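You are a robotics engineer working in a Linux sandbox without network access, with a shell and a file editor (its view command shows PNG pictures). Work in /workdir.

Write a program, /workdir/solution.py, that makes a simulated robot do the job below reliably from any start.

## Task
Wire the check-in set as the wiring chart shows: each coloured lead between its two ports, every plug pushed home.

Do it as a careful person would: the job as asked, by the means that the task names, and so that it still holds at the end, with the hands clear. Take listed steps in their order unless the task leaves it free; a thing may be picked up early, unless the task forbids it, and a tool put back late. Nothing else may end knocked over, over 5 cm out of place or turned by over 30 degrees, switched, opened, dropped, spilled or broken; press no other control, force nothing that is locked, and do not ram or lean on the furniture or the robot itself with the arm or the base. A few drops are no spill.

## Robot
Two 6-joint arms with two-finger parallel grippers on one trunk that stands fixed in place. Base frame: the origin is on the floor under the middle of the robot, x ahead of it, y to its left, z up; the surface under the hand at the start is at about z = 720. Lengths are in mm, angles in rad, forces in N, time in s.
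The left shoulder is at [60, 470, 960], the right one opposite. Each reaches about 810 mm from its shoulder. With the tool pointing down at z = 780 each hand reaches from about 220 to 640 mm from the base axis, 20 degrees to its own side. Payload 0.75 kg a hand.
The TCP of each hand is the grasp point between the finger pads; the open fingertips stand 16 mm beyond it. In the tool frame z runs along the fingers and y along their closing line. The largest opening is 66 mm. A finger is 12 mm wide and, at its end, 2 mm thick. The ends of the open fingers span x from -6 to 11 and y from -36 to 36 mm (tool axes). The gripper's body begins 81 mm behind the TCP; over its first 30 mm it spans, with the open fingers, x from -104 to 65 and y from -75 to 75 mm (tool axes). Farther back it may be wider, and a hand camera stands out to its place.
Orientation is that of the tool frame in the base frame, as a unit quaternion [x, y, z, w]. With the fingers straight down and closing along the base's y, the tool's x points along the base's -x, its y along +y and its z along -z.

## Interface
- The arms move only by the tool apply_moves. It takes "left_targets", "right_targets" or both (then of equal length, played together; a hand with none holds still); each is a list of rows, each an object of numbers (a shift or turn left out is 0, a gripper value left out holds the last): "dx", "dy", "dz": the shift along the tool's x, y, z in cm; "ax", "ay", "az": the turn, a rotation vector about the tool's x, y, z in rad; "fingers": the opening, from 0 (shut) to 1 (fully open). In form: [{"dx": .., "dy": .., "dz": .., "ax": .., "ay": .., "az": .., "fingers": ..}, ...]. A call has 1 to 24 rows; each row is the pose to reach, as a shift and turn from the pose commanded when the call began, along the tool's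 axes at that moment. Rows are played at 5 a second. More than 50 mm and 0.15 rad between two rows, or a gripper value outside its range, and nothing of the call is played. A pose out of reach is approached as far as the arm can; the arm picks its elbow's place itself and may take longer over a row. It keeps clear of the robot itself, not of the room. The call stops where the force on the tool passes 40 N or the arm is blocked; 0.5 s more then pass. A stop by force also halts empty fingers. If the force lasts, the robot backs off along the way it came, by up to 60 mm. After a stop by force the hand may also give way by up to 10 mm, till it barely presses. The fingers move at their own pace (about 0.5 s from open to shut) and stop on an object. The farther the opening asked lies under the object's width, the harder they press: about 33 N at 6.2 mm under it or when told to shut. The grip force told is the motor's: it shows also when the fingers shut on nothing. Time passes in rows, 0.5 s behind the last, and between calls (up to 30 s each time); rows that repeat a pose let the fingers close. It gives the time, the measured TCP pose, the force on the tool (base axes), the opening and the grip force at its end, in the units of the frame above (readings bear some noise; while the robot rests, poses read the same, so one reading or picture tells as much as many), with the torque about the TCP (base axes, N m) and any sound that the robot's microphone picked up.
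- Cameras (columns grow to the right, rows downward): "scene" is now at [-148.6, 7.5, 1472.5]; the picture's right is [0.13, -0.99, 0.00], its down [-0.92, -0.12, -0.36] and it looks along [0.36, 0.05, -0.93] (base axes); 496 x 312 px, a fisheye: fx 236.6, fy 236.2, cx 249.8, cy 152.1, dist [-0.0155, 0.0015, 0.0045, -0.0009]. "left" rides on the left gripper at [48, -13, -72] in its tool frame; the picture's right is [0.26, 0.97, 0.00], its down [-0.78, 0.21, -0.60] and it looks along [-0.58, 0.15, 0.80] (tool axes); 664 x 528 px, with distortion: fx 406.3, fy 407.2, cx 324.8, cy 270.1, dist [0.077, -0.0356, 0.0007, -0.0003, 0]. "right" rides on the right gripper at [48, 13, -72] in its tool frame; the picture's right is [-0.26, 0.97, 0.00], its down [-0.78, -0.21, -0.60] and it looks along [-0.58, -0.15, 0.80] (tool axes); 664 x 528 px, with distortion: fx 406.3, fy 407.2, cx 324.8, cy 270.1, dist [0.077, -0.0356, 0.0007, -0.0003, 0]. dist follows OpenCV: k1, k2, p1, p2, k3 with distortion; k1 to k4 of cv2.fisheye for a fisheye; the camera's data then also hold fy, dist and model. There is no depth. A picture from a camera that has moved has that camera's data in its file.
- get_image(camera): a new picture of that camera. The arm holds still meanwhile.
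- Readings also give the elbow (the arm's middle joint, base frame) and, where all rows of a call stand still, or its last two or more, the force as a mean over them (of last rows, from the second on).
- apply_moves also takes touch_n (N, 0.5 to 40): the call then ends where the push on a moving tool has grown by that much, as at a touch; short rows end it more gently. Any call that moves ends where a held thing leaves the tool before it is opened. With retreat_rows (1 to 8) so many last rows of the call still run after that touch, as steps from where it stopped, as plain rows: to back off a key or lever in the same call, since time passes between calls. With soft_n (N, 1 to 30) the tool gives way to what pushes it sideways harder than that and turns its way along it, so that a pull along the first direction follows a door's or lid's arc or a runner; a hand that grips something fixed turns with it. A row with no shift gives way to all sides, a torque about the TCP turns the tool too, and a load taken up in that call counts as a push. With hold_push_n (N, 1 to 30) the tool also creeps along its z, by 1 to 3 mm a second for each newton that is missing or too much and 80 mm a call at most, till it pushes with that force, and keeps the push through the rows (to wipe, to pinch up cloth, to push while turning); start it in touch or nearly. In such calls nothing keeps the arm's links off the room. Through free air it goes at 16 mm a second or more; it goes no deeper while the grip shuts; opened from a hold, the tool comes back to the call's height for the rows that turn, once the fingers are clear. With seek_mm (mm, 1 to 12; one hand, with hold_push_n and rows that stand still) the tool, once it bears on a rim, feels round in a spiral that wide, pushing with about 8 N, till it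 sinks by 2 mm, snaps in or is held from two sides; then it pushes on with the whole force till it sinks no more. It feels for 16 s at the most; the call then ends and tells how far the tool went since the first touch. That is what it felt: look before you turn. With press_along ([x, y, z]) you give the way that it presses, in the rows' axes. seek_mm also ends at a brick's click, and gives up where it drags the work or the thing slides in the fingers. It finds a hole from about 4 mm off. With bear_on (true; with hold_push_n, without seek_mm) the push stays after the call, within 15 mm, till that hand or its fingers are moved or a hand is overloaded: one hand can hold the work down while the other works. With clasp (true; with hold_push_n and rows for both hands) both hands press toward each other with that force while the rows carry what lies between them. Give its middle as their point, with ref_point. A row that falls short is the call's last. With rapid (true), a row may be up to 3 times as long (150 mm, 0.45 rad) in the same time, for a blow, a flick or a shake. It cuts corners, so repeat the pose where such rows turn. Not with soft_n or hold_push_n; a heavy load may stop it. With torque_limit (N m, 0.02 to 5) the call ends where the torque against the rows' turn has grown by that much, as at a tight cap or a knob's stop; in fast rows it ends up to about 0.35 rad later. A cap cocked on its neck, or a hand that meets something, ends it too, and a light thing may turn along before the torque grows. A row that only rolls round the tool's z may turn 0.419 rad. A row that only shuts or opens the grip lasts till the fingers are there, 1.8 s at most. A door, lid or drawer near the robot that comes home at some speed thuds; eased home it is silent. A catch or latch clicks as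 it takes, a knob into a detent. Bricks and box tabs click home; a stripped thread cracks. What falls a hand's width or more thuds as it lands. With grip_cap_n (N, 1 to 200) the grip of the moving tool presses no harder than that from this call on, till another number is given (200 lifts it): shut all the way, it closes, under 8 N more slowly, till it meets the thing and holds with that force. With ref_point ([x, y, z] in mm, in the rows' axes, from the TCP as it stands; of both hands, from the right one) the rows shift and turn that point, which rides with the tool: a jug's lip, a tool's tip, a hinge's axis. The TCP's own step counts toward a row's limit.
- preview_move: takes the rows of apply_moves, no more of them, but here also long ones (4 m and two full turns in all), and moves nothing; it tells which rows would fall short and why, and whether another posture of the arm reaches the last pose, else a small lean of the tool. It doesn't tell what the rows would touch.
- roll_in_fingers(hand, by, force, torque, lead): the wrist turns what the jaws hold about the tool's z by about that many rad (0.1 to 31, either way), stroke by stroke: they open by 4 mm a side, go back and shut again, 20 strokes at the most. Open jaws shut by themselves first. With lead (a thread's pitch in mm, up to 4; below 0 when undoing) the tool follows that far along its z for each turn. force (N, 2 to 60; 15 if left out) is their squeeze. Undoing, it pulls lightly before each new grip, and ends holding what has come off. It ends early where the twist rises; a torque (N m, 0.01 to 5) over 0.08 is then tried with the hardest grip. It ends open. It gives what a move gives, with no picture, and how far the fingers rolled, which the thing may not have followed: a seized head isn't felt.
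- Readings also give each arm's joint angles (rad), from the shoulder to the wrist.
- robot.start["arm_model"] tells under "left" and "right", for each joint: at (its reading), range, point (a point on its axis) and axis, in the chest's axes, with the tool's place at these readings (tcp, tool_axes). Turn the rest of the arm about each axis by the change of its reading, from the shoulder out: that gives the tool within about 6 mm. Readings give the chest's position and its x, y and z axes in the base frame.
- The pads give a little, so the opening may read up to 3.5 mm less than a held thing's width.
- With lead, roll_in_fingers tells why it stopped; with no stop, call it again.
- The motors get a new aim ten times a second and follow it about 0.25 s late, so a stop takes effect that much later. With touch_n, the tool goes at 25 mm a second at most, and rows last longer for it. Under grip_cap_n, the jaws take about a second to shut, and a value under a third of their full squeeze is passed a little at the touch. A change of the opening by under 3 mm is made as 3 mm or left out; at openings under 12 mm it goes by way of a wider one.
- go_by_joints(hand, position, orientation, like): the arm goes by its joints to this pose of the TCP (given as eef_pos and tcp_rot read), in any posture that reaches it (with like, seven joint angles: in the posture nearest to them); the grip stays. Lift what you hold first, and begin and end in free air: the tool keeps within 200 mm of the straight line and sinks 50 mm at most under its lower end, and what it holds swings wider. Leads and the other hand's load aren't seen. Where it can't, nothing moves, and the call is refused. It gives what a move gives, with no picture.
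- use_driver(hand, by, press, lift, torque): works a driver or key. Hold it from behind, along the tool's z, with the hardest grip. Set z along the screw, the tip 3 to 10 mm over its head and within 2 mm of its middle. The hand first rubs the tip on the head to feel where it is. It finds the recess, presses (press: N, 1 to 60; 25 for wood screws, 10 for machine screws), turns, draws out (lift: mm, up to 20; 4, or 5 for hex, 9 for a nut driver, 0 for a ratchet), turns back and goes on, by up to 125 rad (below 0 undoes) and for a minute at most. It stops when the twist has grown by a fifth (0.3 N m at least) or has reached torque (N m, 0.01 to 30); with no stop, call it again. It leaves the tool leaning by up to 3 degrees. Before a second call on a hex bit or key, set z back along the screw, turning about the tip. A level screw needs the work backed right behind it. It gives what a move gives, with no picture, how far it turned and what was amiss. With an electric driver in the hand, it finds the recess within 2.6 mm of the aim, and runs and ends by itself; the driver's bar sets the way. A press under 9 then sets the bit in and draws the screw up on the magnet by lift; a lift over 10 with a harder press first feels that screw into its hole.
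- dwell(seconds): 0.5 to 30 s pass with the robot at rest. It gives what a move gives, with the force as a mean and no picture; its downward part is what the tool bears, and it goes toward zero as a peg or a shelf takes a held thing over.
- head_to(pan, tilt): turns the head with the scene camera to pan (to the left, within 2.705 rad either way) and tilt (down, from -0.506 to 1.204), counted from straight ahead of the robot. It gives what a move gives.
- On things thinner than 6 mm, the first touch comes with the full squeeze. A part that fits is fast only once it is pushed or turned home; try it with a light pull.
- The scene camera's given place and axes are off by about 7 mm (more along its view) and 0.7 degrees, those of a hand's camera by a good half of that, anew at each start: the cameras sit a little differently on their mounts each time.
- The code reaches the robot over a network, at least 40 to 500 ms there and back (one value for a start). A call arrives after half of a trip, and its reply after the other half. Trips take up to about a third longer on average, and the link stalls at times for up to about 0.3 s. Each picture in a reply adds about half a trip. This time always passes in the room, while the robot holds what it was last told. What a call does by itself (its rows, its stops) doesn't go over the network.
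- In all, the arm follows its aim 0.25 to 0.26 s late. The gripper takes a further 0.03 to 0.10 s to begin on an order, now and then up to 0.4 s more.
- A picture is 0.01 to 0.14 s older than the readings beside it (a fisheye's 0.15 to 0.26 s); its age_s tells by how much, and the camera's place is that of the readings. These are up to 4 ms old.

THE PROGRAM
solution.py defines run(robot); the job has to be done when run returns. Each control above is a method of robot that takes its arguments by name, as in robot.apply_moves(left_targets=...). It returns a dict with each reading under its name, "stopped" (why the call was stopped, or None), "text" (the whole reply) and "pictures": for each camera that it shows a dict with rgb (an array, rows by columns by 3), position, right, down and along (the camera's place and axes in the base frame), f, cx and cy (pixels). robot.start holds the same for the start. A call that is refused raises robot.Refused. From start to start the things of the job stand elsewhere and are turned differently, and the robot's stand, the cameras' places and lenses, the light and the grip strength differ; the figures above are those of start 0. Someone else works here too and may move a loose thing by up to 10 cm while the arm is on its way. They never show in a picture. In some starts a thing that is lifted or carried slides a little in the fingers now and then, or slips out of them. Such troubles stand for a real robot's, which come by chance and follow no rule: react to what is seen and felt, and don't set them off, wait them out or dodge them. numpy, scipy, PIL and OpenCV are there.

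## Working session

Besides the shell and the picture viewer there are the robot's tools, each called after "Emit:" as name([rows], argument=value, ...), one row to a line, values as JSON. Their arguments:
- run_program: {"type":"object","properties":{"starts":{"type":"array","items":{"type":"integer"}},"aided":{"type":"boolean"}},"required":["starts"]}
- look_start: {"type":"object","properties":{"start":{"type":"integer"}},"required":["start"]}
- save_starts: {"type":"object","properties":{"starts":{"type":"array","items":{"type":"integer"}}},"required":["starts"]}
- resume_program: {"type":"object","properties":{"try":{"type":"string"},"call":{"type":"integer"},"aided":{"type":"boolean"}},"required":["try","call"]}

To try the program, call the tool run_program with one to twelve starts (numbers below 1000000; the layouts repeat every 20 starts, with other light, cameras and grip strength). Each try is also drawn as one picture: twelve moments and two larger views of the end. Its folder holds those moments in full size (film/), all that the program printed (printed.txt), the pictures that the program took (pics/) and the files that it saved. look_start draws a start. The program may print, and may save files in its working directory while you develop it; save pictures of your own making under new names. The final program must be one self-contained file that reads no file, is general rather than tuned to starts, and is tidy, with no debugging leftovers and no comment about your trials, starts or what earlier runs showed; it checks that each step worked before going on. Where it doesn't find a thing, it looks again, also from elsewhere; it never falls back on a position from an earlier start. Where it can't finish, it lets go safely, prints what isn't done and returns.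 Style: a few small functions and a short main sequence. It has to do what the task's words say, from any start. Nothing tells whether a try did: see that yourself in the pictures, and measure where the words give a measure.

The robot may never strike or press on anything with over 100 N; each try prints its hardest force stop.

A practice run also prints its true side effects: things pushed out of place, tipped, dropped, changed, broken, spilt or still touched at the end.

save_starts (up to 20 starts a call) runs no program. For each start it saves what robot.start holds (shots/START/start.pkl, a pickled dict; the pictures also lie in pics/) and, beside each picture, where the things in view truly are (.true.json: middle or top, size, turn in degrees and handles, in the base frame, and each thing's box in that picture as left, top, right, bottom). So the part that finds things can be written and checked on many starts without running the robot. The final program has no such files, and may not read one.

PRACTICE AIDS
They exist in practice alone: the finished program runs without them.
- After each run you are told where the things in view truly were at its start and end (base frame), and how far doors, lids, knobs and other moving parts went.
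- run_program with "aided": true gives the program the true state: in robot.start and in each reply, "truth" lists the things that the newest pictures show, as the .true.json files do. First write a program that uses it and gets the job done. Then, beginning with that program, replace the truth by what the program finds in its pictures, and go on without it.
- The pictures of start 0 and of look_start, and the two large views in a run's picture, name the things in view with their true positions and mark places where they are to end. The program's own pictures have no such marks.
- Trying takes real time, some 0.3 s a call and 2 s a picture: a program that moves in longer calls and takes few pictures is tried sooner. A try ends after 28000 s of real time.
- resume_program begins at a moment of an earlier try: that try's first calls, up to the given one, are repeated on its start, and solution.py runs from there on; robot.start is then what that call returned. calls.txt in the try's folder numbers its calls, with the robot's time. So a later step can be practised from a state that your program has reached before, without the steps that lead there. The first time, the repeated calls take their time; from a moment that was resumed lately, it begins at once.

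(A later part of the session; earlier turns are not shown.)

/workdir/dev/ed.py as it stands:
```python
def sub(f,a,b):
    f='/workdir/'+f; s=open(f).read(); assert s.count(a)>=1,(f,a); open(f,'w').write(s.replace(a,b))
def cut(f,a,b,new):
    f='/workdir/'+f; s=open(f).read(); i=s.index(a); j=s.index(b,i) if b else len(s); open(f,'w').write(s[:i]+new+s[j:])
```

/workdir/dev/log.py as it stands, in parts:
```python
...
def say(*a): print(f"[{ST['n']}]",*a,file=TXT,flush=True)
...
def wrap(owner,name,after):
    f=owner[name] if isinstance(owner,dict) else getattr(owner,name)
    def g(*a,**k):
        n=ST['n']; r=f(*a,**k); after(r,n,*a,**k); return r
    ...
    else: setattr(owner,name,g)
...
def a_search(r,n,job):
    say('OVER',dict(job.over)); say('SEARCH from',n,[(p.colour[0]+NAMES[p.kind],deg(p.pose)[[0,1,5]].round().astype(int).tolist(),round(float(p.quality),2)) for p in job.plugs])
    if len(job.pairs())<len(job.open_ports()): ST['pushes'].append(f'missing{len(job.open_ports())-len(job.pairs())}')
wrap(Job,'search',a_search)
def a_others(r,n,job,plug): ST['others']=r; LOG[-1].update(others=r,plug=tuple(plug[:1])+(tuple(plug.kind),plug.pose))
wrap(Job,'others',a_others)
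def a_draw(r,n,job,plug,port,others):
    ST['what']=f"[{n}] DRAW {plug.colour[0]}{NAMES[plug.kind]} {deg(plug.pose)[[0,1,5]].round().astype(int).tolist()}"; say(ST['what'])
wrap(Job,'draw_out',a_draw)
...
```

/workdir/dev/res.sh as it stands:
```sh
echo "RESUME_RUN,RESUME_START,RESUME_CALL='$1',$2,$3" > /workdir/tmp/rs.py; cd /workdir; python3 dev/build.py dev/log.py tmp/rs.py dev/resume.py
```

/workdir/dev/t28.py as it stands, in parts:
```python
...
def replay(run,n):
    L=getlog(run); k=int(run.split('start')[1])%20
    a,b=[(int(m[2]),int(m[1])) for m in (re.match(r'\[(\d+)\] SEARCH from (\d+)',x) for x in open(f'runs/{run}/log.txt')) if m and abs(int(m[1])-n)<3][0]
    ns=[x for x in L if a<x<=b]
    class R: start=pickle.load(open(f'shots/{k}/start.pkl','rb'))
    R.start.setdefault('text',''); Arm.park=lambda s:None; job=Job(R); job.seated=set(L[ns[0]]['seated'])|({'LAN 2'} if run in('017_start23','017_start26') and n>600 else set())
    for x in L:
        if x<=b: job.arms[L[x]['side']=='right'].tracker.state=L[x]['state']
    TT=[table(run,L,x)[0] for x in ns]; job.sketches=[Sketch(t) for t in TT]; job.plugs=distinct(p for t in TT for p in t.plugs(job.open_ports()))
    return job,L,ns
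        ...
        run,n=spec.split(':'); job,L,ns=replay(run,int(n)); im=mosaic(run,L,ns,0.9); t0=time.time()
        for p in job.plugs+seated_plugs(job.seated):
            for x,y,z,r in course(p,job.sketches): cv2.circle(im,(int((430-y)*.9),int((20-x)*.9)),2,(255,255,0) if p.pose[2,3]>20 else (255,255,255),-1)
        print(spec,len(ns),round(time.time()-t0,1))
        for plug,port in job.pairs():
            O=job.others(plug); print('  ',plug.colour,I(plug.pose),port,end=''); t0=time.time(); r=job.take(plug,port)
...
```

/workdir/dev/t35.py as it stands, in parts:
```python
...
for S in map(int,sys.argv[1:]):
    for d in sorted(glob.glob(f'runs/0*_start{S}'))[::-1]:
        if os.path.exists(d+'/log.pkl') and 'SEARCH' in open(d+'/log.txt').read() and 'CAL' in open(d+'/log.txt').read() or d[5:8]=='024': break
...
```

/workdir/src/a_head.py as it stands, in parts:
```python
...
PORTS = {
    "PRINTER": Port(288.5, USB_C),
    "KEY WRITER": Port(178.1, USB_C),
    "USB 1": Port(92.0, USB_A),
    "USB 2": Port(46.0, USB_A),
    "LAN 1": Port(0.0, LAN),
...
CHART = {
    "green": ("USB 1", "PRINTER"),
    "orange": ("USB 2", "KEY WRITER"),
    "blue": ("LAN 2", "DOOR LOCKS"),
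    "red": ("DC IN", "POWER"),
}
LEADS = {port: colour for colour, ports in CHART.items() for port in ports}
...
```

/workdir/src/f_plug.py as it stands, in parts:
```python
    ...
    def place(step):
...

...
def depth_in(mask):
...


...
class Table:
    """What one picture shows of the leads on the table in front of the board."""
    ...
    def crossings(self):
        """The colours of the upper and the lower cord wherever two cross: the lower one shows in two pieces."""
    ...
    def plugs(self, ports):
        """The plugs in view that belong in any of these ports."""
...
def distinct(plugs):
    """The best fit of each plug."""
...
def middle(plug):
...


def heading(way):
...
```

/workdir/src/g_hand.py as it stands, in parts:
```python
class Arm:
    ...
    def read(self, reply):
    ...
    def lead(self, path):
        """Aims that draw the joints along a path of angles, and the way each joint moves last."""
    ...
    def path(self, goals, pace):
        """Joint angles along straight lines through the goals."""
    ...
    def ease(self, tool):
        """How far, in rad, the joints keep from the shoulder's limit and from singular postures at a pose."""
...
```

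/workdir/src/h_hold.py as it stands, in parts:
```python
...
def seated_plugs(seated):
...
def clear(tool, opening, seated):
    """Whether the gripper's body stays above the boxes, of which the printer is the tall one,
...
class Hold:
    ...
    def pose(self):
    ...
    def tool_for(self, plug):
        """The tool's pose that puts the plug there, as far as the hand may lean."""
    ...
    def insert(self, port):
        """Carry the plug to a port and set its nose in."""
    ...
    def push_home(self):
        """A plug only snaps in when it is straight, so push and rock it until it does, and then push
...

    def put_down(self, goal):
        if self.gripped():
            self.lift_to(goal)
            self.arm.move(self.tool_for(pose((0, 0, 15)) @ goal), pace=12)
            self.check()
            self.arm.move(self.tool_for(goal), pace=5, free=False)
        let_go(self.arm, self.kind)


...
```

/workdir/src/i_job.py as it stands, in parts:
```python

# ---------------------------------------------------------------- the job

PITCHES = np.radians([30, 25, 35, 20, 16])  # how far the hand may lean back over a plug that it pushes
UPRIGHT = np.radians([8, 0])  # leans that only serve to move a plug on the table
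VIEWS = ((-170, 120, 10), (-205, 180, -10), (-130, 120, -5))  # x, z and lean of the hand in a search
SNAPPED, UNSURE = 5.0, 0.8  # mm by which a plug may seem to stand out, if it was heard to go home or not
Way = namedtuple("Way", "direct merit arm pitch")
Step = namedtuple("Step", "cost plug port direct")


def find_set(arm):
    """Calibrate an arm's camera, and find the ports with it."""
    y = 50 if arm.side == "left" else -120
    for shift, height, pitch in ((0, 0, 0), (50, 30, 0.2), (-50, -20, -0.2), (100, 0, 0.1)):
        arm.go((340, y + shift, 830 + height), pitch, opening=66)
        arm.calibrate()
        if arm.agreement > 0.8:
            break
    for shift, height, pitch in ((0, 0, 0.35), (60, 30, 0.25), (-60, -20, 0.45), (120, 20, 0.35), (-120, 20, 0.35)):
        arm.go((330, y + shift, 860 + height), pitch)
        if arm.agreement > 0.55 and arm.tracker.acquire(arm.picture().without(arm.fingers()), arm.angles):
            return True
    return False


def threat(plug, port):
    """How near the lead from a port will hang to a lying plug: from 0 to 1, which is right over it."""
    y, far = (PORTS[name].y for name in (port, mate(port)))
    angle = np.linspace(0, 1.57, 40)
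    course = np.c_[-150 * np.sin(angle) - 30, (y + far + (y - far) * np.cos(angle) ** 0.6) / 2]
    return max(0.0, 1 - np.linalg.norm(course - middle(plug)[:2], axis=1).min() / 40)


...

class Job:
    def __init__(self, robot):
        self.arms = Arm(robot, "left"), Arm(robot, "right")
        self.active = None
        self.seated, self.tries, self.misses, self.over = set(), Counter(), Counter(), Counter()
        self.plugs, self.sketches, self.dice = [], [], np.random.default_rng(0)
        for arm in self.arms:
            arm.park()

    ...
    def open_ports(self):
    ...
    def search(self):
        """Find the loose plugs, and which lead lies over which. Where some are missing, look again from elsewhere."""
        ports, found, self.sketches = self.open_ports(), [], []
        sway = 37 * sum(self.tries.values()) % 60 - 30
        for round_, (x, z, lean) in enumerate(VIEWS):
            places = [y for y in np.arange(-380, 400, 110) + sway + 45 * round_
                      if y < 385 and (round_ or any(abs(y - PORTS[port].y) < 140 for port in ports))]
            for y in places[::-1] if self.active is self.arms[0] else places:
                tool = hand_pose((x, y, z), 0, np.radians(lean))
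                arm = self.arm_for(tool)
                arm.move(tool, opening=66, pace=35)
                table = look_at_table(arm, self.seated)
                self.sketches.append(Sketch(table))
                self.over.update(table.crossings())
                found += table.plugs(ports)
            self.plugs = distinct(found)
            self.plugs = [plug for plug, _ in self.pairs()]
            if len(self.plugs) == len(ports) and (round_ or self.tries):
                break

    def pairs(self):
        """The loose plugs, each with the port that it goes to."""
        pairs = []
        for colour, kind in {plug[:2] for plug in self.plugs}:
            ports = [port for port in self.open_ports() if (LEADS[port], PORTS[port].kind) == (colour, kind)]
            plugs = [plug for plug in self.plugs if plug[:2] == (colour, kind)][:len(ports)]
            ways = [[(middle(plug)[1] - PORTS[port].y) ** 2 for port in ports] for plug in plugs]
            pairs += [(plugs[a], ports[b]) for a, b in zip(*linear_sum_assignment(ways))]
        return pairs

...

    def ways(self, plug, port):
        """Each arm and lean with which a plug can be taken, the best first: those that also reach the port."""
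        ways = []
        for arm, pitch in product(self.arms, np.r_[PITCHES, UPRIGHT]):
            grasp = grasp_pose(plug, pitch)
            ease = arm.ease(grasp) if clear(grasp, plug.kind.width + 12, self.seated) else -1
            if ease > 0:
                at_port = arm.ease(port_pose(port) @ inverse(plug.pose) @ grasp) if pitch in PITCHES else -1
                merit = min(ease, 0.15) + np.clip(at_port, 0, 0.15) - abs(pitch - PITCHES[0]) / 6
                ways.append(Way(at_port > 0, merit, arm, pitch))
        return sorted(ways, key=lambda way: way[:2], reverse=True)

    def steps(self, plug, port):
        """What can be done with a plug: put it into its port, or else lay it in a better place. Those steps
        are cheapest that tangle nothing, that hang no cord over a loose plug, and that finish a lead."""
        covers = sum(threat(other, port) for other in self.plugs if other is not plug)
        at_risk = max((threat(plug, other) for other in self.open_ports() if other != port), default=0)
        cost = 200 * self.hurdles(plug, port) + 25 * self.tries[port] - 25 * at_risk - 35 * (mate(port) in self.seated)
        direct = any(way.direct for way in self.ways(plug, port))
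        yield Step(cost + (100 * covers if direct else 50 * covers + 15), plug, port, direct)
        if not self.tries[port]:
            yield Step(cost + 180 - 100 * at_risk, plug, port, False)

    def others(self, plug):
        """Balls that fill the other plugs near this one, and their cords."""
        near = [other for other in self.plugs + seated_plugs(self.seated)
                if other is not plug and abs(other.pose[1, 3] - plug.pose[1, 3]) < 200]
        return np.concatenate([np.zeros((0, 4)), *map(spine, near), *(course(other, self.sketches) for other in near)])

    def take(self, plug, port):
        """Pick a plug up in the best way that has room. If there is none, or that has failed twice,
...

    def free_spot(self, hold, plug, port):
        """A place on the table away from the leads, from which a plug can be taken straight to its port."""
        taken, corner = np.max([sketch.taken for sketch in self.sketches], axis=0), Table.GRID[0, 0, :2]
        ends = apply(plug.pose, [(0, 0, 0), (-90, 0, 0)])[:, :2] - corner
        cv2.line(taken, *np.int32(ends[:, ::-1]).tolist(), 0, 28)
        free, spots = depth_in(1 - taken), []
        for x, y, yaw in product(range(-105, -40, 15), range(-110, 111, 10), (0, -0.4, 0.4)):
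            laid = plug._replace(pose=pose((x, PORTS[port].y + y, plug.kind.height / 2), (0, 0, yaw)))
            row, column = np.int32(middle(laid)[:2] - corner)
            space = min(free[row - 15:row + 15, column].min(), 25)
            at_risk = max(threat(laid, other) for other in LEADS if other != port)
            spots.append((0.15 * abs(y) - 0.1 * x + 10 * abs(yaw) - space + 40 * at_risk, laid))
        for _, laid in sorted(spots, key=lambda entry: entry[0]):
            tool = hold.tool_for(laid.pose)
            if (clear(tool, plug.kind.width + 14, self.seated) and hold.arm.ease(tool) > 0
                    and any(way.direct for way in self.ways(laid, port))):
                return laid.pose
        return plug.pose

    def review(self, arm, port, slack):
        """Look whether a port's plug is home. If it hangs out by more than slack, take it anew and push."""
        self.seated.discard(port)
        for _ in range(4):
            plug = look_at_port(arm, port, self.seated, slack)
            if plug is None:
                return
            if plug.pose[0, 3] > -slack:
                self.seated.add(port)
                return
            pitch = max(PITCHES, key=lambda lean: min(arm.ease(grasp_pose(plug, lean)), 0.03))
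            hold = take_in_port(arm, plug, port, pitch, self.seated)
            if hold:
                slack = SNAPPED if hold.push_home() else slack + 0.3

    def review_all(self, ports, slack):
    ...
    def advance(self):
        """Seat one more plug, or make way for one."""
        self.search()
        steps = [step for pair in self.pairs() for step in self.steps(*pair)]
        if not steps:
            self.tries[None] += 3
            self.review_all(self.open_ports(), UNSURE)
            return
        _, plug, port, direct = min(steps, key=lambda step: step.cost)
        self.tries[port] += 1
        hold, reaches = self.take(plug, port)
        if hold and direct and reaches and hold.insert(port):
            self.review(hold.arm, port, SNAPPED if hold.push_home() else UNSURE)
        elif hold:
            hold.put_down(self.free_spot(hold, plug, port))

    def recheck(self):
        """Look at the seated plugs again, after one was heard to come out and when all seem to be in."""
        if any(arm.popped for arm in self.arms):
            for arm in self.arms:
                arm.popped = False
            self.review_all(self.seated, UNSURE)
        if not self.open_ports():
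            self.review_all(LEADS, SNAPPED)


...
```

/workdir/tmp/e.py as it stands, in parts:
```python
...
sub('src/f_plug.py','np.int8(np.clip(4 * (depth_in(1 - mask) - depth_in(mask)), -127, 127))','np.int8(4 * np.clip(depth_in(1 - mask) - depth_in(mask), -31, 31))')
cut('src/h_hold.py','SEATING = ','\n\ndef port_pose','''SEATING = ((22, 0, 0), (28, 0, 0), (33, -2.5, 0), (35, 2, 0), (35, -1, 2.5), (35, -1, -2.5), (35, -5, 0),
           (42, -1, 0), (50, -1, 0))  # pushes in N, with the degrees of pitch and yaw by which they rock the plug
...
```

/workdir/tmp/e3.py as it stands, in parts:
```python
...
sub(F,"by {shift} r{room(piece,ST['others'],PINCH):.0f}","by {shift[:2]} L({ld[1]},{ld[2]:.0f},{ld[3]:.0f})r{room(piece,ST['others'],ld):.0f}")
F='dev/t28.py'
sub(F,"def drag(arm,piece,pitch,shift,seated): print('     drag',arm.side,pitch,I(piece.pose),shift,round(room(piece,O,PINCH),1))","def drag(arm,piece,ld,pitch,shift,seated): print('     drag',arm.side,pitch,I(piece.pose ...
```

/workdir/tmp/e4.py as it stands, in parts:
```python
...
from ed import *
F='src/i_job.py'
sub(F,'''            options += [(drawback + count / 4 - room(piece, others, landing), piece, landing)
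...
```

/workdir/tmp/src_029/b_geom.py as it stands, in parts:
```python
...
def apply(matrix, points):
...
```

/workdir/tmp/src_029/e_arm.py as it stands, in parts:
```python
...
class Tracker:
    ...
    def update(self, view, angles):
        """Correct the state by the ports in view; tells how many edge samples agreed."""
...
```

View /workdir/tmp/a.png

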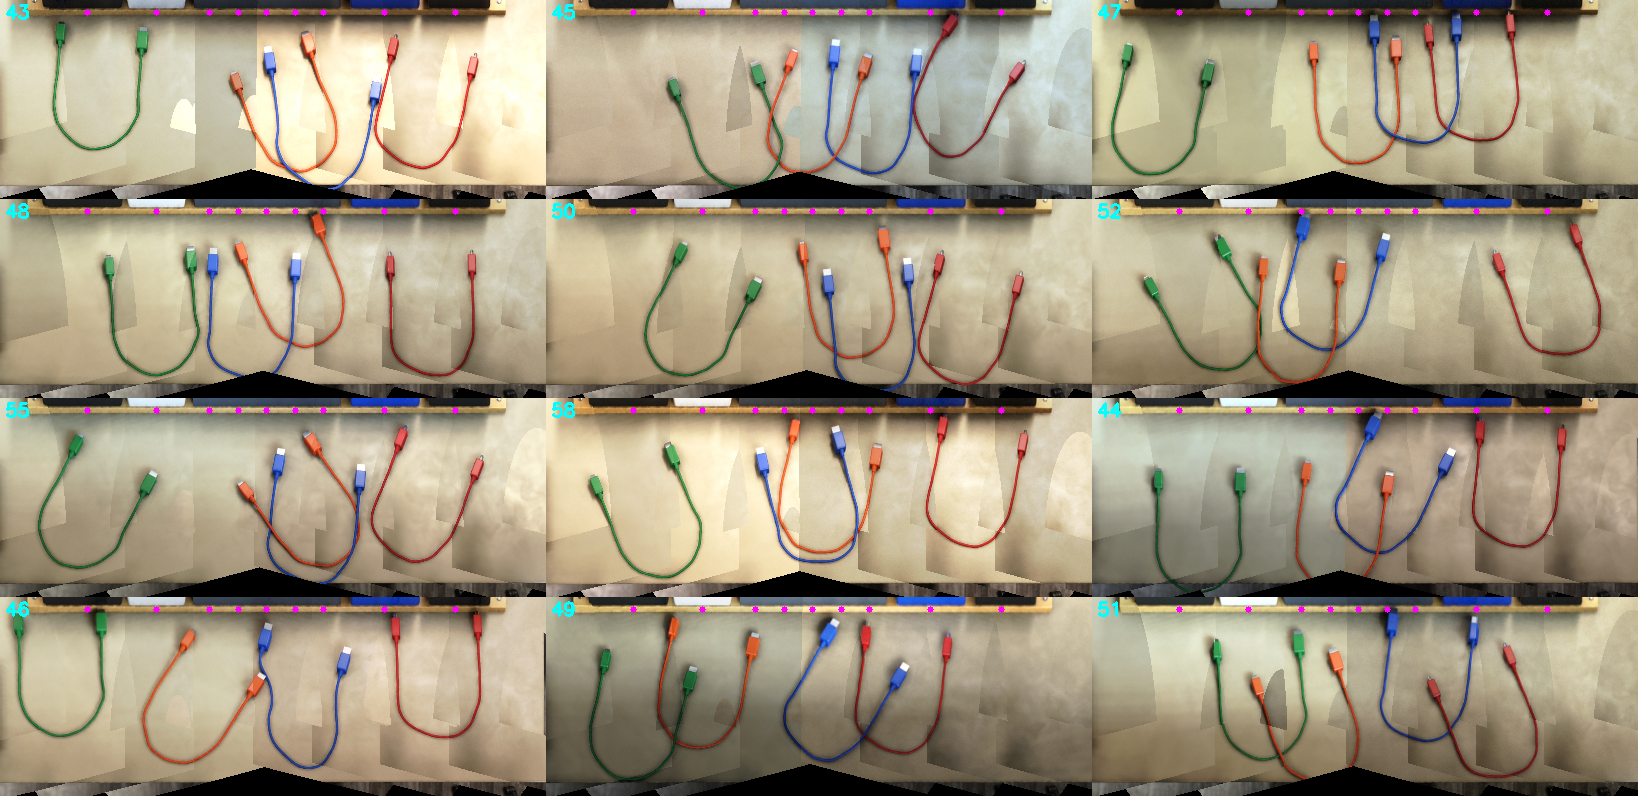

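```bash
cd /workdir && cp -r src tmp/src_036 && cat dev/ed.py && cat > tmp/e1.py <<'EOF'
import sys; sys.path.insert(0,'dev')
from ed import *
f='src/i_job.py'
sub(f,'''

# ---------------------------------------------------------------- the job
''','''

# ---------------------------------------------------------------- keeping the leads apart
# A carried plug goes over every cord on its way. Two leads hook into each other once each has been on top.

Place = namedtuple("Place", "x y slope")
HOMES = {port: Place(-14, PORTS[port].y, 0) for port in LEADS}


def place_of(plug):
    return Place(*middle(plug)[:2].tolist(), float(np.clip(np.tan(heading(plug.pose[:, 0])), -0.6, 0.6)))


def beside(one, other):
    """How far a plug, or its cord, lies to the left of another."""
    x = min(one.x, other.x)
    return one.y + (x - one.x) * one.slope - other.y - (x - other.x) * other.slope


def crossed(places, port, goal):
    """The pairs of upper and lower colour that may come of carrying a port's plug to a goal."""
    return frozenset((LEADS[port], LEADS[other]) for other, place in places.items()
                     if other != port and beside(goal, place) * (1 if beside(places[port], place) > 0 else -1) < 15)


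def hooks(places, over):
    """How often leads hook into each other, if all plugs go from these places to their ports in the best order."""
    loose, states = {port for port in places if places[port] != HOMES[port]}, {(frozenset(), over)}
    for _ in loose:
        moves = {(done, port): crossed({**places, **{other: HOMES[other] for other in done}}, port, HOMES[port])
                 for done in {done for done, _ in states} for port in loose - done}
        states = {(done | {port}, pairs | moves[done, port]) for done, pairs in states for port in loose - done}
    return min(sum(pair[::-1] in pairs for pair in pairs) for _, pairs in states) / 2


def threat(plug, port):
    """How near the lead from a port will hang to a lying plug: from 0 to 1, which is right over it."""
    y, far = (PORTS[name].y for name in (port, mate(port)))
    angle = np.linspace(0, 1.57, 40)
    course = np.c_[-150 * np.sin(angle) - 30, (y + far + (y - far) * np.cos(angle) ** 0.6) / 2]
    return max(0.0, 1 - np.linalg.norm(course - middle(plug)[:2], axis=1).min() / 40)


def mate(port):
    return next(other for other in CHART[LEADS[port]] if other != port)


# ---------------------------------------------------------------- the job
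''')
s=open(f).read()
a=s.index('def threat(plug, port):',s.index('def find_set')); b=s.index('class Job:')
s=s[:a]+'''def assigned(plugs, ports):
    """For each of these ports, the plug that goes into it."""
    pairs = {}
    for colour, kind in {plug[:2] for plug in plugs}:
        fitting = [port for port in ports if (LEADS[port], PORTS[port].kind) == (colour, kind)]
        alike = [plug for plug in plugs if plug[:2] == (colour, kind)][:len(fitting)]
        ways = [[(middle(plug)[1] - PORTS[port].y) ** 2 for port in fitting] for plug in alike]
        pairs.update((fitting[b], alike[a]) for a, b in zip(*linear_sum_assignment(ways)))
    return pairs


'''+s[b:]
open(f,'w').write(s)
sub(f,"(-205, 180, -10)","(-222, 195, -17)")
sub(f,'''Step = namedtuple("Step", "cost plug port direct")''','''Step = namedtuple("Step", "cost port direct")''')
sub(f,'''SNAPPED, UNSURE =''','''ASIDE = range(-110, 111, 10)  # how far to the side of its port a plug may be laid down
SNAPPED, UNSURE =''')
sub(f,"self.plugs, self.sketches, self.dice = [], [], np.random.default_rng(0)","self.loose, self.sketches, self.dice = {}, [], np.random.default_rng(0)")
sub(f,'''            self.plugs = distinct(found)
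            self.plugs = [plug for plug, _ in self.pairs()]
            if len(self.plugs) == len(ports) and''','''            self.loose = assigned(distinct(found), ports)
            if len(self.loose) == len(ports) and''')
s=open(f).read()
a=s.index('    def pairs(self):'); b=s.index('    def ways(self')
s=s[:a]+'''    def places(self):
        return {port: HOMES[port] for port in self.seated} | {port: place_of(plug) for port, plug in self.loose.items()}

    def tangle(self, port, goal):
        """What it costs in hooked leads, now or later, to carry a port's plug to a goal next."""
        places, over = self.places(), {pair for pair in self.over if self.over[pair] > self.over[pair[::-1]]}
        return 400 * hooks({**places, port: goal}, crossed(places, port, goal) | over)

    def tangles_aside(self, port):
        return {y: self.tangle(port, Place(-90, PORTS[port].y + y, 0)) for y in ASIDE}

'''+s[b:]
a=s.index('    def steps(self'); b=s.index('    def others(self')
s=s[:a]+'''    def steps(self, port):
        """What can be done with a port's plug: put it in, or else lay it in a better place. Those steps
        are cheapest that tangle nothing, that hang no cord over a loose plug, and that finish a lead."""
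        plug = self.loose[port]
        covers = sum(threat(other, port) for other in self.loose.values() if other is not plug)
        at_risk = max((threat(plug, other) for other in self.open_ports() if other != port), default=0)
        cost = 25 * self.tries[port] - 25 * at_risk - 35 * (mate(port) in self.seated)
        direct = any(way.direct for way in self.ways(plug, port))
        yield Step(cost + self.tangle(port, HOMES[port]) + (100 * covers if direct else 50 * covers + 15), port, direct)
        if self.tries[port] < 2:
            yield Step(cost + min(self.tangles_aside(port).values()) + 180 - 100 * at_risk + 100 * self.tries[port], port, False)

'''+s[b:]
open(f,'w').write(s)
sub(f,"near = [other for other in self.plugs + seated_plugs(self.seated)","near = [other for other in (*self.loose.values(), *seated_plugs(self.seated))")
sub(f,'''        free, spots = depth_in(1 - taken), []
        for x, y, yaw in product(range(-105, -40, 15), range(-110, 111, 10), (0, -0.4, 0.4)):''','''        free, tangles, spots = depth_in(1 - taken), self.tangles_aside(port), []
        for x, y, yaw in product(range(-105, -40, 15), ASIDE, (0, -0.4, 0.4)):''')
sub(f,"- space + 40 * at_risk, laid))","- space + 40 * at_risk + tangles[y], laid))")
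sub(f,'''                return laid.pose
        return plug.pose''','''                return laid
        return plug''')
s=open(f).read()
a=s.index('        steps = [step for pair in self.pairs()'); b=s.index('    def recheck(self')
s=s[:a]+'''        if not self.loose:
            self.tries[None] += 3
            self.review_all(self.open_ports(), UNSURE)
            return
        _, port, direct = min(step for port in self.loose for step in self.steps(port))
        self.tries[port] += 1
        plug, places = self.loose[port], self.places()
        hold, reaches = self.take(plug, port)
        if hold and direct and reaches and hold.insert(port):
            self.over.update(dict.fromkeys(crossed(places, port, HOMES[port]), 2))
            self.review(hold.arm, port, SNAPPED if hold.push_home() else UNSURE)
        elif hold:
            laid = self.free_spot(hold, plug, port)
            self.over.update(dict.fromkeys(crossed(places, port, place_of(laid)), 2))
            hold.put_down(laid.pose)

'''+s[b:]
open(f,'w').write(s)
f='dev/log.py'
sub(f,"for p in job.plugs])","for p in job.loose.values()])")
sub(f,"    if len(job.pairs())<len(job.open_ports()): ST['pushes'].append(f'missing{len(job.open_ports())-len(job.pairs())}')","    if len(job.loose)<len(job.open_ports()): ST['pushes'].append(f'missing{len(job.open_ports())-len(job.loose)}')")
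sub(f,"wrap(Job,'search',a_search)","""wrap(Job,'search',a_search)
_steps=Job.steps
def steps(job,port):
    r=list(_steps(job,port)); say('  STEP',port,[(round(s.cost),s.direct) for s in r]); return r
Job.steps=steps""")
f='dev/t28.py'
sub(f,"job.plugs=distinct(p for t in TT for p in t.plugs(job.open_ports()))","job.loose=assigned(distinct(p for t in TT for p in t.plugs(job.open_ports())),job.open_ports())\n    for t in TT: job.over.update(t.crossings())")
sub(f,"for p in job.plugs+seated","for p in list(job.loose.values())+seated")
sub(f,"for plug,port in job.pairs():","for port,plug in job.loose.items():")
EOF
python3 tmp/e1.py && python3 dev/build.py dev/log.py && cat dev/v.py dev/lib.py | head -60; python3 --version
```

```text
def sub(f,a,b):
    f='/workdir/'+f; s=open(f).read(); assert s.count(a)>=1,(f,a); open(f,'w').write(s.replace(a,b))
def cut(f,a,b,new):
    f='/workdir/'+f; s=open(f).read(); i=s.index(a); j=s.index(b,i) if b else len(s); open(f,'w').write(s[:i]+new+s[j:])
1635 lines
import sys; sys.path.insert(0,'dev')
from lib import *
import json
def getview(run,l):
    names=sorted([f[:-4] for f in glob.glob(f'runs/{run}/pics/*.png') if not os.path.basename(f).startswith('000')],key=lambda f:int(os.path.basename(f).split('_')[0]))
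    b=names[l['k']+(len(names)-getlog(run)[max(getlog(run))]['k']-1 if int(run[:3])>17 and not glob.glob(f'runs/{run}/pics/000*') else 0)] if 'k' in l else names[[int(x.split()[0]) for x in open(f'runs/{run}/calls.txt') if 'get_image' in x].index(l['n'])]; p=json.load(open(b+'.json')); p['rgb']=np.ascontiguousarray(cv2.imread(b+'.png')[...,::-1]); return View(p),p
def getlog(run): return {l['n']:l for l in pickle.load(open(f'runs/{run}/log.pkl','rb'))}
if __name__=='__main__':
    # v.py run cols scale size idx...
    run=sys.argv[1]; L=getlog(run); cols=int(sys.argv[2]); sc=float(sys.argv[3]); sz=int(sys.argv[4]); ims=[]
    for i in map(int,sys.argv[5:]):
        l=L[min(k for k in L if k>=i)]; v,p=getview(run,l); cam=l['tool']@l['mount']
        im=cv2.resize(p['rgb'],None,fx=sc,fy=sc,interpolation=cv2.INTER_CUBIC)
        if not os.environ.get('RAW'):
            near=apply(inverse(cam),PORT_EDGES[:,0]); dots(im,v.project(near[near[:,2]>30]),(255,0,255),sc)
            for col,k,c,m in l['fits'][-1:]: dots(im,v.project(apply(c,outline(Kind(*k),c)[:,0])),(255,255,0),sc)
        if sz:
            u=v.project(apply(inverse(l['mount']),[-10,0,16])); im=cv2.getRectSubPix(im,(int(sz*sc),int(sz*sc)),tuple(u*sc))
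        im=np.ascontiguousarray(im[::-1,::-1]); cv2.putText(im,f"{l['n']}",(5,18),0,.6,(0,255,255),2); ims.append(im)
    sheet(ims,cols,flip=False)
import glob, pickle, os
_here=os.path.dirname(os.path.abspath(__file__))
for _f in sorted(glob.glob(_here+'/../src/*.py')): exec(compile(open(_f).read(),_f,'exec'))
np.set_printoptions(suppress=True,precision=2,linewidth=170)
def load(run):
    L=pickle.load(open(f'runs/{run}/log.pkl','rb'))
    for l in L: l['p']=l['r']['pictures'][l['side']]
    return L
def picpose(p):
    T=np.eye(4); T[:3,:3]=Rotation.from_matrix(np.array([p['right'],p['down'],p['along']]).T).as_matrix(); T[:3,3]=p['position']; return T
def readpose(la,side): return pose(la[side+'_eef_pos'],Rotation.from_quat(la[side+'_tcp_rot']).as_rotvec())
def dots(im,px,col=(255,0,0),sc=1):
    for u in px.reshape(-1,2):
        if abs(u).max()<3000: cv2.circle(im,tuple(np.int32(((u+.5)*sc-.5)*8)),int(8*max(1,sc/2.5)),col,-1,cv2.LINE_AA,3)
def sheet(ims,cols,name='tmp/a.png',flip=True):
    ims=[np.ascontiguousarray(i[::-1,::-1]) if flip else i for i in ims]
    while len(ims)%cols: ims.append(ims[0]*0)
    cv2.imwrite(name,np.vstack([np.hstack(ims[i:i+cols]) for i in range(0,len(ims),cols)])[...,::-1])
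Python 3.13.15
```

```bash
cd /workdir && cat > dev/t38.py <<'EOF'
import sys,re,glob,os,time; sys.path.insert(0,'dev')
from t28 import *
# abstract simulation of the order of steps from the first search of a start
def latest(S):
    for d in sorted(glob.glob(f'runs/0*_start{S}'))[::-1]:
        if os.path.exists(d+'/log.pkl') and 'SEARCH' in open(d+'/log.txt').read() and 'CAL' in open(d+'/log.txt').read() or d[5:8]=='024': return d[5:]
for S in map(int,sys.argv[1:]):
    run=latest(S); n=int(re.search(r'\[(\d+)\] SEARCH from',open(f'runs/{run}/log.txt').read())[1])
    job,L,ns=replay(run,n); t0=time.time()
    for fl in [None]:
        print(run,dict(job.over),' '.join(f"{LEADS[p][0]}{round(q.y)}" for p,q in sorted(job.places().items(),key=lambda e:-e[1].y)))
        out=[]
        while job.loose and len(out)<20:
            cost,port,direct=min(s for p in job.loose for s in job.steps(p)); job.tries[port]+=1
            places=job.places(); plug=job.loose[port]
            if direct:
                job.over.update(dict.fromkeys(crossed(places,port,HOMES[port]),2)); job.seated.add(port); del job.loose[port]; out.append(f"{port}({cost:.0f})")
            else:
                T=job.tangles_aside(port); best=None
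                for x,y in product((-60,-90),ASIDE):
                    laid=plug._replace(pose=pose((x,PORTS[port].y+y,plug.kind.height/2)))
                    space=min([25]+[abs(beside(place_of(laid),q)) for p,q in places.items() if p!=port])
                    c=0.15*abs(y)-0.1*x-space+40*max(threat(laid,o) for o in LEADS if o!=port)+T[y]
                    if (best is None or c<best[0]) and any(w.direct for w in job.ways(laid,port)): best=(c,laid)
                job.over.update(dict.fromkeys(crossed(places,port,place_of(best[1])),2)); job.loose[port]=best[1]; out.append(f"put {port}>{middle(best[1])[1]:.0f}({cost:.0f})")
        print('   ',', '.join(out),'| HOOK' if any(job.over[p[::-1]] for p in job.over) else '|',[a[0]+b[0] for a,b in job.over],round(time.time()-t0))
EOF
nproc; free -m; (python3 dev/t38.py 40 41 42 43 44 45 46 47 48 49 > tmp/o1.txt 2>&1 & python3 dev/t38.py 50 51 52 53 54 55 56 57 58 59 > tmp/o2.txt 2>&1; wait); cat tmp/o1.txt tmp/o2.txt
```

```text
2
               total        used        free      shared  buff/cache   available
Mem:            3984         392        3451          13         388        3592
Swap:              0           0           0
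024_start40 {('orange', 'green'): 2, ('red', 'blue'): 1} g219 o142 g89 o11 b-24 r-105 b-155 r-213
    POWER(-4), DC IN(-35), DOOR LOCKS(0), LAN 2(-35), KEY WRITER(0), USB 2(-35), PRINTER(0), USB 1(-35) | ['og', 'rb'] 13
024_start41 {('blue', 'orange'): 3, ('green', 'orange'): 1} g213 o170 g95 b76 o38 b-56 r-133 r-264
    DOOR LOCKS(-17), LAN 2(-49), PRINTER(-8), USB 1(-44), DC IN(0), put POWER>-304(-20), POWER(-10), KEY WRITER(0), USB 2(-35) | ['bo', 'go', 'br'] 18
024_start42 {('orange', 'green'): 3, ('blue', 'orange'): 2} g255 o135 g132 b78 o18 b-46 r-242 r-366
    DOOR LOCKS(-15), LAN 2(-47), USB 1(-4), PRINTER(-35), DC IN(0), POWER(-35), KEY WRITER(0), USB 2(-35) | ['og', 'bo', 'rb'] 12
026_start43 {} g332 g200 o49 b-5 o-67 b-175 r-204 r-333
    USB 1(-11), PRINTER(-35), put KEY WRITER>178(-7), USB 2(-12), DC IN(-16), POWER(-35), KEY WRITER(-10), DOOR LOCKS(0), LAN 2(-35) | ['og', 'ob', 'rb'] 18
026_start44 {('orange', 'blue'): 3} g324 g191 o85 b-21 o-46 b-140 r-196 r-327
    put KEY WRITER>158(99), DC IN(-21), POWER(-35), USB 2(-19), USB 1(-12), PRINTER(-35), KEY WRITER(-10), DOOR LOCKS(0), LAN 2(-35) | ['ob', 'rb', 'go'] 19
024_start45 {('orange', 'green'): 2, ('green', 'orange'): 1, ('orange', 'blue'): 2} g223 g88 o35 b-34 o-84 b-165 r-222 r-330
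    KEY WRITER(-17), USB 2(-43), DC IN(-5), POWER(-35), DOOR LOCKS(0), LAN 2(-35), PRINTER(0), USB 1(-35) | HOOK ['og', 'go', 'ob', 'rb'] 14
024_start46 {} g400 g267 o128 o19 b3 b-123 r-208 r-340
    KEY WRITER(-3), USB 2(-35), USB 1(-11), PRINTER(-35), LAN 2(0), POWER(0), DC IN(-13), DOOR LOCKS(-35) | ['ob', 'go', 'rb'] 13
024_start47 {('blue', 'red'): 4, ('blue', 'orange'): 4} g374 g244 o73 b-25 o-59 r-114 b-156 r-244
    put USB 2>-44(94), KEY WRITER(-12), USB 1(-2), put PRINTER>288(-20), PRINTER(-10), DC IN(0), POWER(-35), DOOR LOCKS(0), LAN 2(54), USB 2(-10) | ['br', 'bo', 'go'] 23
024_start48 {('blue', 'orange'): 3} g255 g123 b87 o42 b-45 o-83 r-200 r-332
    put KEY WRITER>68(73), PRINTER(0), put POWER>-304(15), POWER(25), DC IN(20), DOOR LOCKS(-22), put USB 2>36(41), LAN 2(-54), USB 1(-1), KEY WRITER(13), USB 2(-10) | ['bo', 'ro', 'br', 'og'] 26
026_start49 {('green', 'orange'): 3, ('blue', 'red'): 2} g335 o225 g198 o97 b-24 r-86 b-138 r-218
    USB 2(-22), USB 1(-8), KEY WRITER(-35), put PRINTER>288(-20), PRINTER(-10), POWER(-7), DC IN(-17), DOOR LOCKS(0), LAN 2(-35) | ['go', 'br'] 17
024_start50 {('blue', 'orange'): 1} g214 g96 o16 b-25 o-115 b-153 r-203 r-331
    put USB 2>-44(125), DC IN(-15), POWER(-35), PRINTER(-2), USB 1(-36), KEY WRITER(-5), DOOR LOCKS(0), LAN 2(45), USB 2(-10) | ['bo', 'rb', 'og'] 18
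026_start51 {('orange', 'green'): 2, ('red', 'blue'): 2} g229 o164 g97 o37 b-53 r-121 b-185 r-243
    LAN 2(-1), DOOR LOCKS(-35), DC IN(0), put POWER>-254(-20), POWER(-10), KEY WRITER(0), USB 2(-35), PRINTER(0), USB 1(-35) | ['og', 'rb'] 22
036_start52 {('orange', 'blue'): 2} g335 g219 o155 b90 o31 b-37 r-226 r-350
    put USB 2>136(180), DOOR LOCKS(-17), put LAN 2>-46(-44), LAN 2(-10), DC IN(0), POWER(-35), KEY WRITER(0), USB 2(-10), PRINTER(0), USB 1(-35) | ['ob', 'rb', 'go'] 23
036_start53 {('orange', 'blue'): 2} g250 g118 o38 b-26 o-83 b-159 r-232 r-345
    KEY WRITER(-17), USB 2(-49), DOOR LOCKS(0), LAN 2(-35), POWER(0), put DC IN>-92(-20), DC IN(-10), PRINTER(0), USB 1(-35) | ['ob', 'og', 'rb'] 17
036_start54 {} g224 g107 o44 b-17 o-77 b-146 r-227 r-356
    KEY WRITER(-22), USB 2(-50), DC IN(-0), put POWER>-294(-20), POWER(-10), DOOR LOCKS(0), LAN 2(-35), PRINTER(0), USB 1(-35) | ['og', 'ob', 'rb'] 20
029_start55 {('orange', 'blue'): 2} g308 g192 o34 b-19 o-74 b-150 r-216 r-340
    USB 1(-12), put PRINTER>288(-20), PRINTER(-10), POWER(0), put KEY WRITER>178(4), USB 2(-13), DC IN(-43), KEY WRITER(-10), DOOR LOCKS(0), LAN 2(-35) | ['ob', 'og', 'rb'] 24
036_start56 {} g207 o142 g79 o13 b-32 b-163 r-231 r-350
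    PRINTER(-1), USB 1(-36), DC IN(0), POWER(-35), DOOR LOCKS(0), LAN 2(-35), KEY WRITER(0), USB 2(-35) | ['rb'] 12
029_start57 {('green', 'orange'): 3} g210 o165 g81 o33 b-13 b-145 r-187 r-319
    DC IN(-23), put POWER>-304(-20), POWER(-10), PRINTER(-5), USB 1(-40), DOOR LOCKS(0), LAN 2(-35), KEY WRITER(0), USB 2(-35) | ['go', 'rb'] 15
029_start58 {('blue', 'orange'): 3} g350 g226 b80 o30 b-41 o-102 r-209 r-339
    POWER(200), PRINTER(200), USB 1(225), DOOR LOCKS(230), put USB 2>16(75), LAN 2(-40), put DC IN>-92(-20), KEY WRITER(-15), DC IN(-10), USB 2(-10) | ['bo', 'gb', 'rb', 'og'] 20
Traceback (most recent call last):
  File "/workdir/dev/t38.py", line 8, in <module>
    run=latest(S); n=int(re.search(r'\[(\d+)\] SEARCH from',open(f'runs/{run}/log.txt').read())[1])
                                                            ~~~~^^^^^^^^^^^^^^^^^^^^^^^
FileNotFoundError: [Errno 2] No such file or directory: 'runs/None/log.txt'
```

```bash
cd /workdir && cat > tmp/e2.py <<'EOF'
import sys; sys.path.insert(0,'dev')
from ed import *
f='src/i_job.py'
cut(f,'def crossed(','def hooks(','''def crossed(places, port, goal, margin=18):
    """The pairs of upper and lower colour that may come of carrying a port's plug to a goal. What lies
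    within the margin of a cord that is laid down or hangs from its port may be on either side of it."""
    starts = {other: beside(places[port], place) for other, place in places.items() if other != port}
    return frozenset((LEADS[port], LEADS[other]) for other, start in starts.items()
                     if beside(goal, places[other]) * (1 if start > 0 else -1) < margin
                     or abs(start) < margin and places[other] == HOMES[other])


''')
sub(f,'''ASIDE = range(-110, 111, 10)  # how far to the side of its port a plug may be laid down
''','')
cut(f,'    def tangles_aside(','    def ways(','''    def note_carry(self, port, goal):
        self.over.update(dict.fromkeys(crossed(self.places(), port, goal, 0), 2))

''')
cut(f,'    def steps(','    def others(','''    def spots(self, port):
        """A port's plug as it may be laid down, away from the leads and so that it can be taken straight
        to the port from there; each with its cost, the cheapest first."""
        plug, corner = self.loose[port], Table.GRID[0, 0, :2]
        taken = np.max([sketch.taken for sketch in self.sketches], axis=0)
        ends = apply(plug.pose, [(0, 0, 0), (-90, 0, 0)])[:, :2] - corner
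        cv2.line(taken, *np.int32(ends[:, ::-1]).tolist(), 0, 28)
        free, spots = depth_in(1 - taken), []
        for y in PORTS[port].y + np.arange(-110, 111, 10):
            tangle = self.tangle(port, Place(-90, float(y), 0)) + 0.15 * abs(y - PORTS[port].y)
            for back, yaw in product(range(0, 61, 15), (0, -0.4, 0.4)):
                laid = plug._replace(pose=pose((-45 - back, y, plug.kind.height / 2), (0, 0, yaw)))
                row, column = np.int32(middle(laid)[:2] - corner)
                lack = max(25 - free[row - 15:row + 15, column].min(), 0)
                at_risk = max(threat(laid, other) for other in LEADS if other != port)
                spots.append((tangle + 0.1 * back + 10 * abs(yaw) + lack + 40 * at_risk, laid))
        return ((cost, laid) for cost, laid in sorted(spots, key=lambda entry: entry[0])
                if any(way.direct for way in self.ways(laid, port)))

    def steps(self, port):
        """What can be done with a port's plug: put it in, or else lay it in a better place. Those steps
        are cheapest that tangle nothing, that hang no cord over a loose plug, and that finish a lead."""
        plug = self.loose[port]
        covers = sum(threat(other, port) for other in self.loose.values() if other is not plug)
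        at_risk = max((threat(plug, other) for other in self.open_ports() if other != port), default=0)
        cost = 25 * self.tries[port] - 25 * at_risk - 35 * (mate(port) in self.seated)
        aside, _ = next(self.spots(port), (1000, None))
        if not any(way.direct for way in self.ways(plug, port)):
            return [Step(cost + aside + 50 * covers, port, False)]
        return [Step(cost + self.tangle(port, HOMES[port]) + 100 * covers, port, True),
                Step(cost + aside + 170 - 100 * at_risk + 100 * self.tries[port] ** 2, port, False)]

''')
cut(f,'    def free_spot(','    def review(','')
cut(f,'        plug, places = self.loose[port], self.places()','    def recheck(','''        hold, reaches = self.take(self.loose[port], port)
        if hold and direct and reaches and hold.insert(port):
            self.note_carry(port, HOMES[port])
            self.review(hold.arm, port, SNAPPED if hold.push_home() else UNSURE)
        elif hold:
            laid = next((laid for _, laid in self.spots(port) if hold.can_lay(laid.pose)), self.loose[port])
            self.note_carry(port, place_of(laid))
            hold.put_down(laid.pose)

''')
f='src/h_hold.py'
sub(f,'''    def put_down(self, goal):''','''    def can_lay(self, goal):
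        tool = self.tool_for(goal)
        return clear(tool, self.kind.width + 14, self.seated) and self.arm.ease(tool) > 0

    def put_down(self, goal):''')
EOF
python3 tmp/e2.py && python3 dev/build.py dev/log.py && cat > dev/t38.py <<'EOF'
import sys,re,glob,os,time; sys.path.insert(0,'dev')
from t28 import *
# abstract simulation of the order of steps from the first search of a start
def latest(S):
    for d in sorted(glob.glob(f'runs/0*_start{S}'))[::-1]:
        if os.path.exists(d+'/log.pkl') and 'SEARCH' in open(d+'/log.txt').read() and 'CAL' in open(d+'/log.txt').read() or d[5:8]=='024': return d[5:]
for S in map(int,sys.argv[1:]):
    run=latest(S); n=int(re.search(r'\[(\d+)\] SEARCH from',open(f'runs/{run}/log.txt').read())[1])
    job,L,ns=replay(run,n); t0=time.time()
    if S==43: job.over['blue','orange']=2
    job.over=Counter({p:c for p,c in job.over.items() if c>job.over[p[::-1]]})
    print(run,dict(job.over),' '.join(f"{LEADS[p][0]}{round(q.y)}" for p,q in sorted(job.places().items(),key=lambda e:-e[1].y)))
    out=[]; moved=False
    while job.loose and len(out)<20:
        if out:
            T=np.zeros_like(job.sketches[0].taken); c=Table.GRID[0,0,:2]
            for p in list(job.loose.values())+seated_plugs(job.seated):
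                e=apply(p.pose,[(0,0,0),(-28,0,0),(-200,0,0)])[:,:2]-c; e=np.int32(e[:,::-1]).tolist(); cv2.line(T,e[0],e[1],1,15); cv2.line(T,e[1],e[2],1,5)
            job.sketches=job.sketches[:1]; job.sketches[0].taken=T
        cost,port,direct=min(s for p in job.loose for s in job.steps(p)); job.tries[port]+=1
        if direct:
            job.note_carry(port,HOMES[port]); job.seated.add(port); del job.loose[port]; out.append(f"{port}({cost:.0f})")
        else:
            _,laid=next(job.spots(port)); job.note_carry(port,place_of(laid)); job.loose[port]=laid; out.append(f"put {port}>{middle(laid)[1]:.0f}({cost:.0f})")
    print('   ',', '.join(out),'| HOOK' if any(job.over[p[::-1]] for p in job.over) else '|',[a[0]+b[0] for a,b in job.over],round(time.time()-t0))
EOF
(python3 dev/t38.py 40 41 42 43 44 45 46 47 48 49 > tmp/o1.txt 2>&1 & python3 dev/t38.py 50 51 52 53 54 55 56 57 58 19 > tmp/o2.txt 2>&1; wait); cat tmp/o1.txt tmp/o2.txt
```

```text
1641 lines
024_start40 {('orange', 'green'): 2, ('red', 'blue'): 1} g219 o142 g89 o11 b-24 r-105 b-155 r-213
    POWER(-4), DC IN(-35), DOOR LOCKS(0), LAN 2(-35), KEY WRITER(0), USB 2(-35), PRINTER(0), USB 1(-35) | ['og', 'rb'] 24
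024_start41 {('blue', 'orange'): 3, ('green', 'orange'): 1} g213 o170 g95 b76 o38 b-56 r-133 r-264
    DOOR LOCKS(-17), LAN 2(-49), PRINTER(-8), USB 1(-44), DC IN(0), put POWER>-304(-35), POWER(-10), KEY WRITER(0), USB 2(-35) | ['bo', 'go', 'br'] 26
024_start42 {('orange', 'green'): 3, ('blue', 'orange'): 2} g255 o135 g132 b78 o18 b-46 r-242 r-366
    DOOR LOCKS(-15), LAN 2(-47), USB 1(-4), PRINTER(-35), DC IN(0), POWER(-35), KEY WRITER(0), USB 2(-35) | ['og', 'bo', 'rb'] 21
026_start43 {('blue', 'orange'): 2} g332 g200 o49 b-5 o-67 b-175 r-204 r-333
    put LAN 2>-136(185), USB 1(-11), PRINTER(-35), put KEY WRITER>178(-22), USB 2(-12), KEY WRITER(-10), POWER(0), LAN 2(25), DC IN(-51), DOOR LOCKS(-35) | ['bo', 'og', 'rb'] 38
026_start44 {('orange', 'blue'): 3} g324 g191 o85 b-21 o-46 b-140 r-196 r-327
    put KEY WRITER>168(90), DC IN(-21), POWER(-35), USB 2(-19), USB 1(-12), PRINTER(-35), KEY WRITER(-10), DOOR LOCKS(0), LAN 2(-35) | ['ob', 'rb', 'go'] 31
024_start45 {('orange', 'green'): 2, ('orange', 'blue'): 2} g223 g88 o35 b-34 o-84 b-165 r-222 r-330
    KEY WRITER(-17), USB 2(-43), DC IN(-5), POWER(-35), DOOR LOCKS(0), LAN 2(-35), PRINTER(0), USB 1(-35) | ['og', 'ob', 'rb'] 26
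024_start46 {} g400 g267 o128 o19 b3 b-123 r-208 r-340
    KEY WRITER(-3), USB 2(-35), USB 1(-11), PRINTER(-35), LAN 2(0), POWER(0), DC IN(-13), DOOR LOCKS(-35) | ['ob', 'go', 'rb'] 26
024_start47 {('blue', 'red'): 4, ('blue', 'orange'): 4} g374 g244 o73 b-25 o-59 r-114 b-156 r-244
    put LAN 2>-136(196), KEY WRITER(-12), USB 2(-52), USB 1(-2), put PRINTER>288(-35), PRINTER(-10), DC IN(0), POWER(-35), DOOR LOCKS(0), LAN 2(-10) | ['br', 'bo', 'go'] 37
024_start48 {('blue', 'orange'): 3} g255 g123 b87 o42 b-45 o-83 r-200 r-332
    put DOOR LOCKS>-160(265), put USB 2>-4(87), LAN 2(-19), KEY WRITER(-21), DC IN(-17), put POWER>-304(-35), DOOR LOCKS(-10), POWER(-10), USB 2(-10), PRINTER(0), USB 1(-35) | ['bo', 'og', 'rb'] 47
026_start49 {('green', 'orange'): 3, ('blue', 'red'): 2} g335 o225 g198 o97 b-24 r-86 b-138 r-218
    USB 2(-22), USB 1(-8), KEY WRITER(-35), put PRINTER>288(-35), PRINTER(-10), POWER(-7), DC IN(-17), DOOR LOCKS(0), LAN 2(-35) | ['go', 'br'] 31
024_start50 {('blue', 'orange'): 1} g214 g96 o16 b-25 o-115 b-153 r-203 r-331
    put LAN 2>-131(208), PRINTER(-2), USB 1(-36), KEY WRITER(-5), USB 2(-46), POWER(0), LAN 2(24), DC IN(-50), DOOR LOCKS(-35) | ['bo', 'og', 'rb'] 32
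026_start51 {('orange', 'green'): 2, ('red', 'blue'): 2} g229 o164 g97 o37 b-53 r-121 b-185 r-243
    LAN 2(-1), DOOR LOCKS(-35), DC IN(0), put POWER>-284(-32), POWER(-10), KEY WRITER(0), USB 2(-35), PRINTER(0), USB 1(-35) | ['og', 'rb'] 39
036_start52 {('orange', 'blue'): 2} g335 g219 o155 b90 o31 b-37 r-226 r-350
    put USB 2>126(193), DOOR LOCKS(-17), put LAN 2>-46(-59), LAN 2(-10), DC IN(0), POWER(-35), KEY WRITER(0), USB 2(-14), PRINTER(0), USB 1(-35) | ['ob', 'rb', 'go'] 55
036_start53 {('orange', 'blue'): 2} g250 g118 o38 b-26 o-83 b-159 r-232 r-345
    KEY WRITER(-17), USB 2(-49), put DC IN>-92(0), DOOR LOCKS(0), LAN 2(-35), POWER(0), DC IN(-10), PRINTER(0), USB 1(-35) | ['ob', 'og', 'rb'] 29
036_start54 {} g224 g107 o44 b-17 o-77 b-146 r-227 r-356
    KEY WRITER(-22), USB 2(-50), DC IN(-0), put POWER>-304(-35), POWER(-10), DOOR LOCKS(0), LAN 2(-35), PRINTER(0), USB 1(-35) | ['og', 'ob', 'rb'] 29
029_start55 {('orange', 'blue'): 2} g308 g192 o34 b-19 o-74 b-150 r-216 r-340
    USB 1(-12), put PRINTER>288(-35), put KEY WRITER>178(-11), USB 2(-13), KEY WRITER(-10), PRINTER(-10), DC IN(-8), POWER(-35), DOOR LOCKS(0), LAN 2(-35) | ['ob', 'og', 'rb'] 57
036_start56 {} g207 o142 g79 o13 b-32 b-163 r-231 r-350
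    PRINTER(-1), USB 1(-36), DC IN(0), POWER(-35), DOOR LOCKS(0), LAN 2(-35), KEY WRITER(0), USB 2(-35) | ['rb'] 26
029_start57 {('green', 'orange'): 3} g210 o165 g81 o33 b-13 b-145 r-187 r-319
    DC IN(-23), put POWER>-304(-35), POWER(-10), PRINTER(-5), USB 1(-40), DOOR LOCKS(0), LAN 2(-35), KEY WRITER(0), USB 2(-35) | ['go', 'rb'] 31
029_start58 {('blue', 'orange'): 3} g350 g226 b80 o30 b-41 o-102 r-209 r-339
    POWER(200), PRINTER(200), DOOR LOCKS(230), put USB 2>-4(73), LAN 2(-50), put DC IN>-92(-35), USB 1(-35), KEY WRITER(-15), DC IN(-10), USB 2(-10) | ['bo', 'rb', 'og'] 33
017_start19 {('green', 'orange'): 2} g235 o150 g107 o24 b-25 b-157 r-198 r-329
    DC IN(-19), POWER(-35), DOOR LOCKS(0), LAN 2(-35), KEY WRITER(0), USB 2(-35), PRINTER(0), USB 1(-35) | ['go', 'rb'] 24
```

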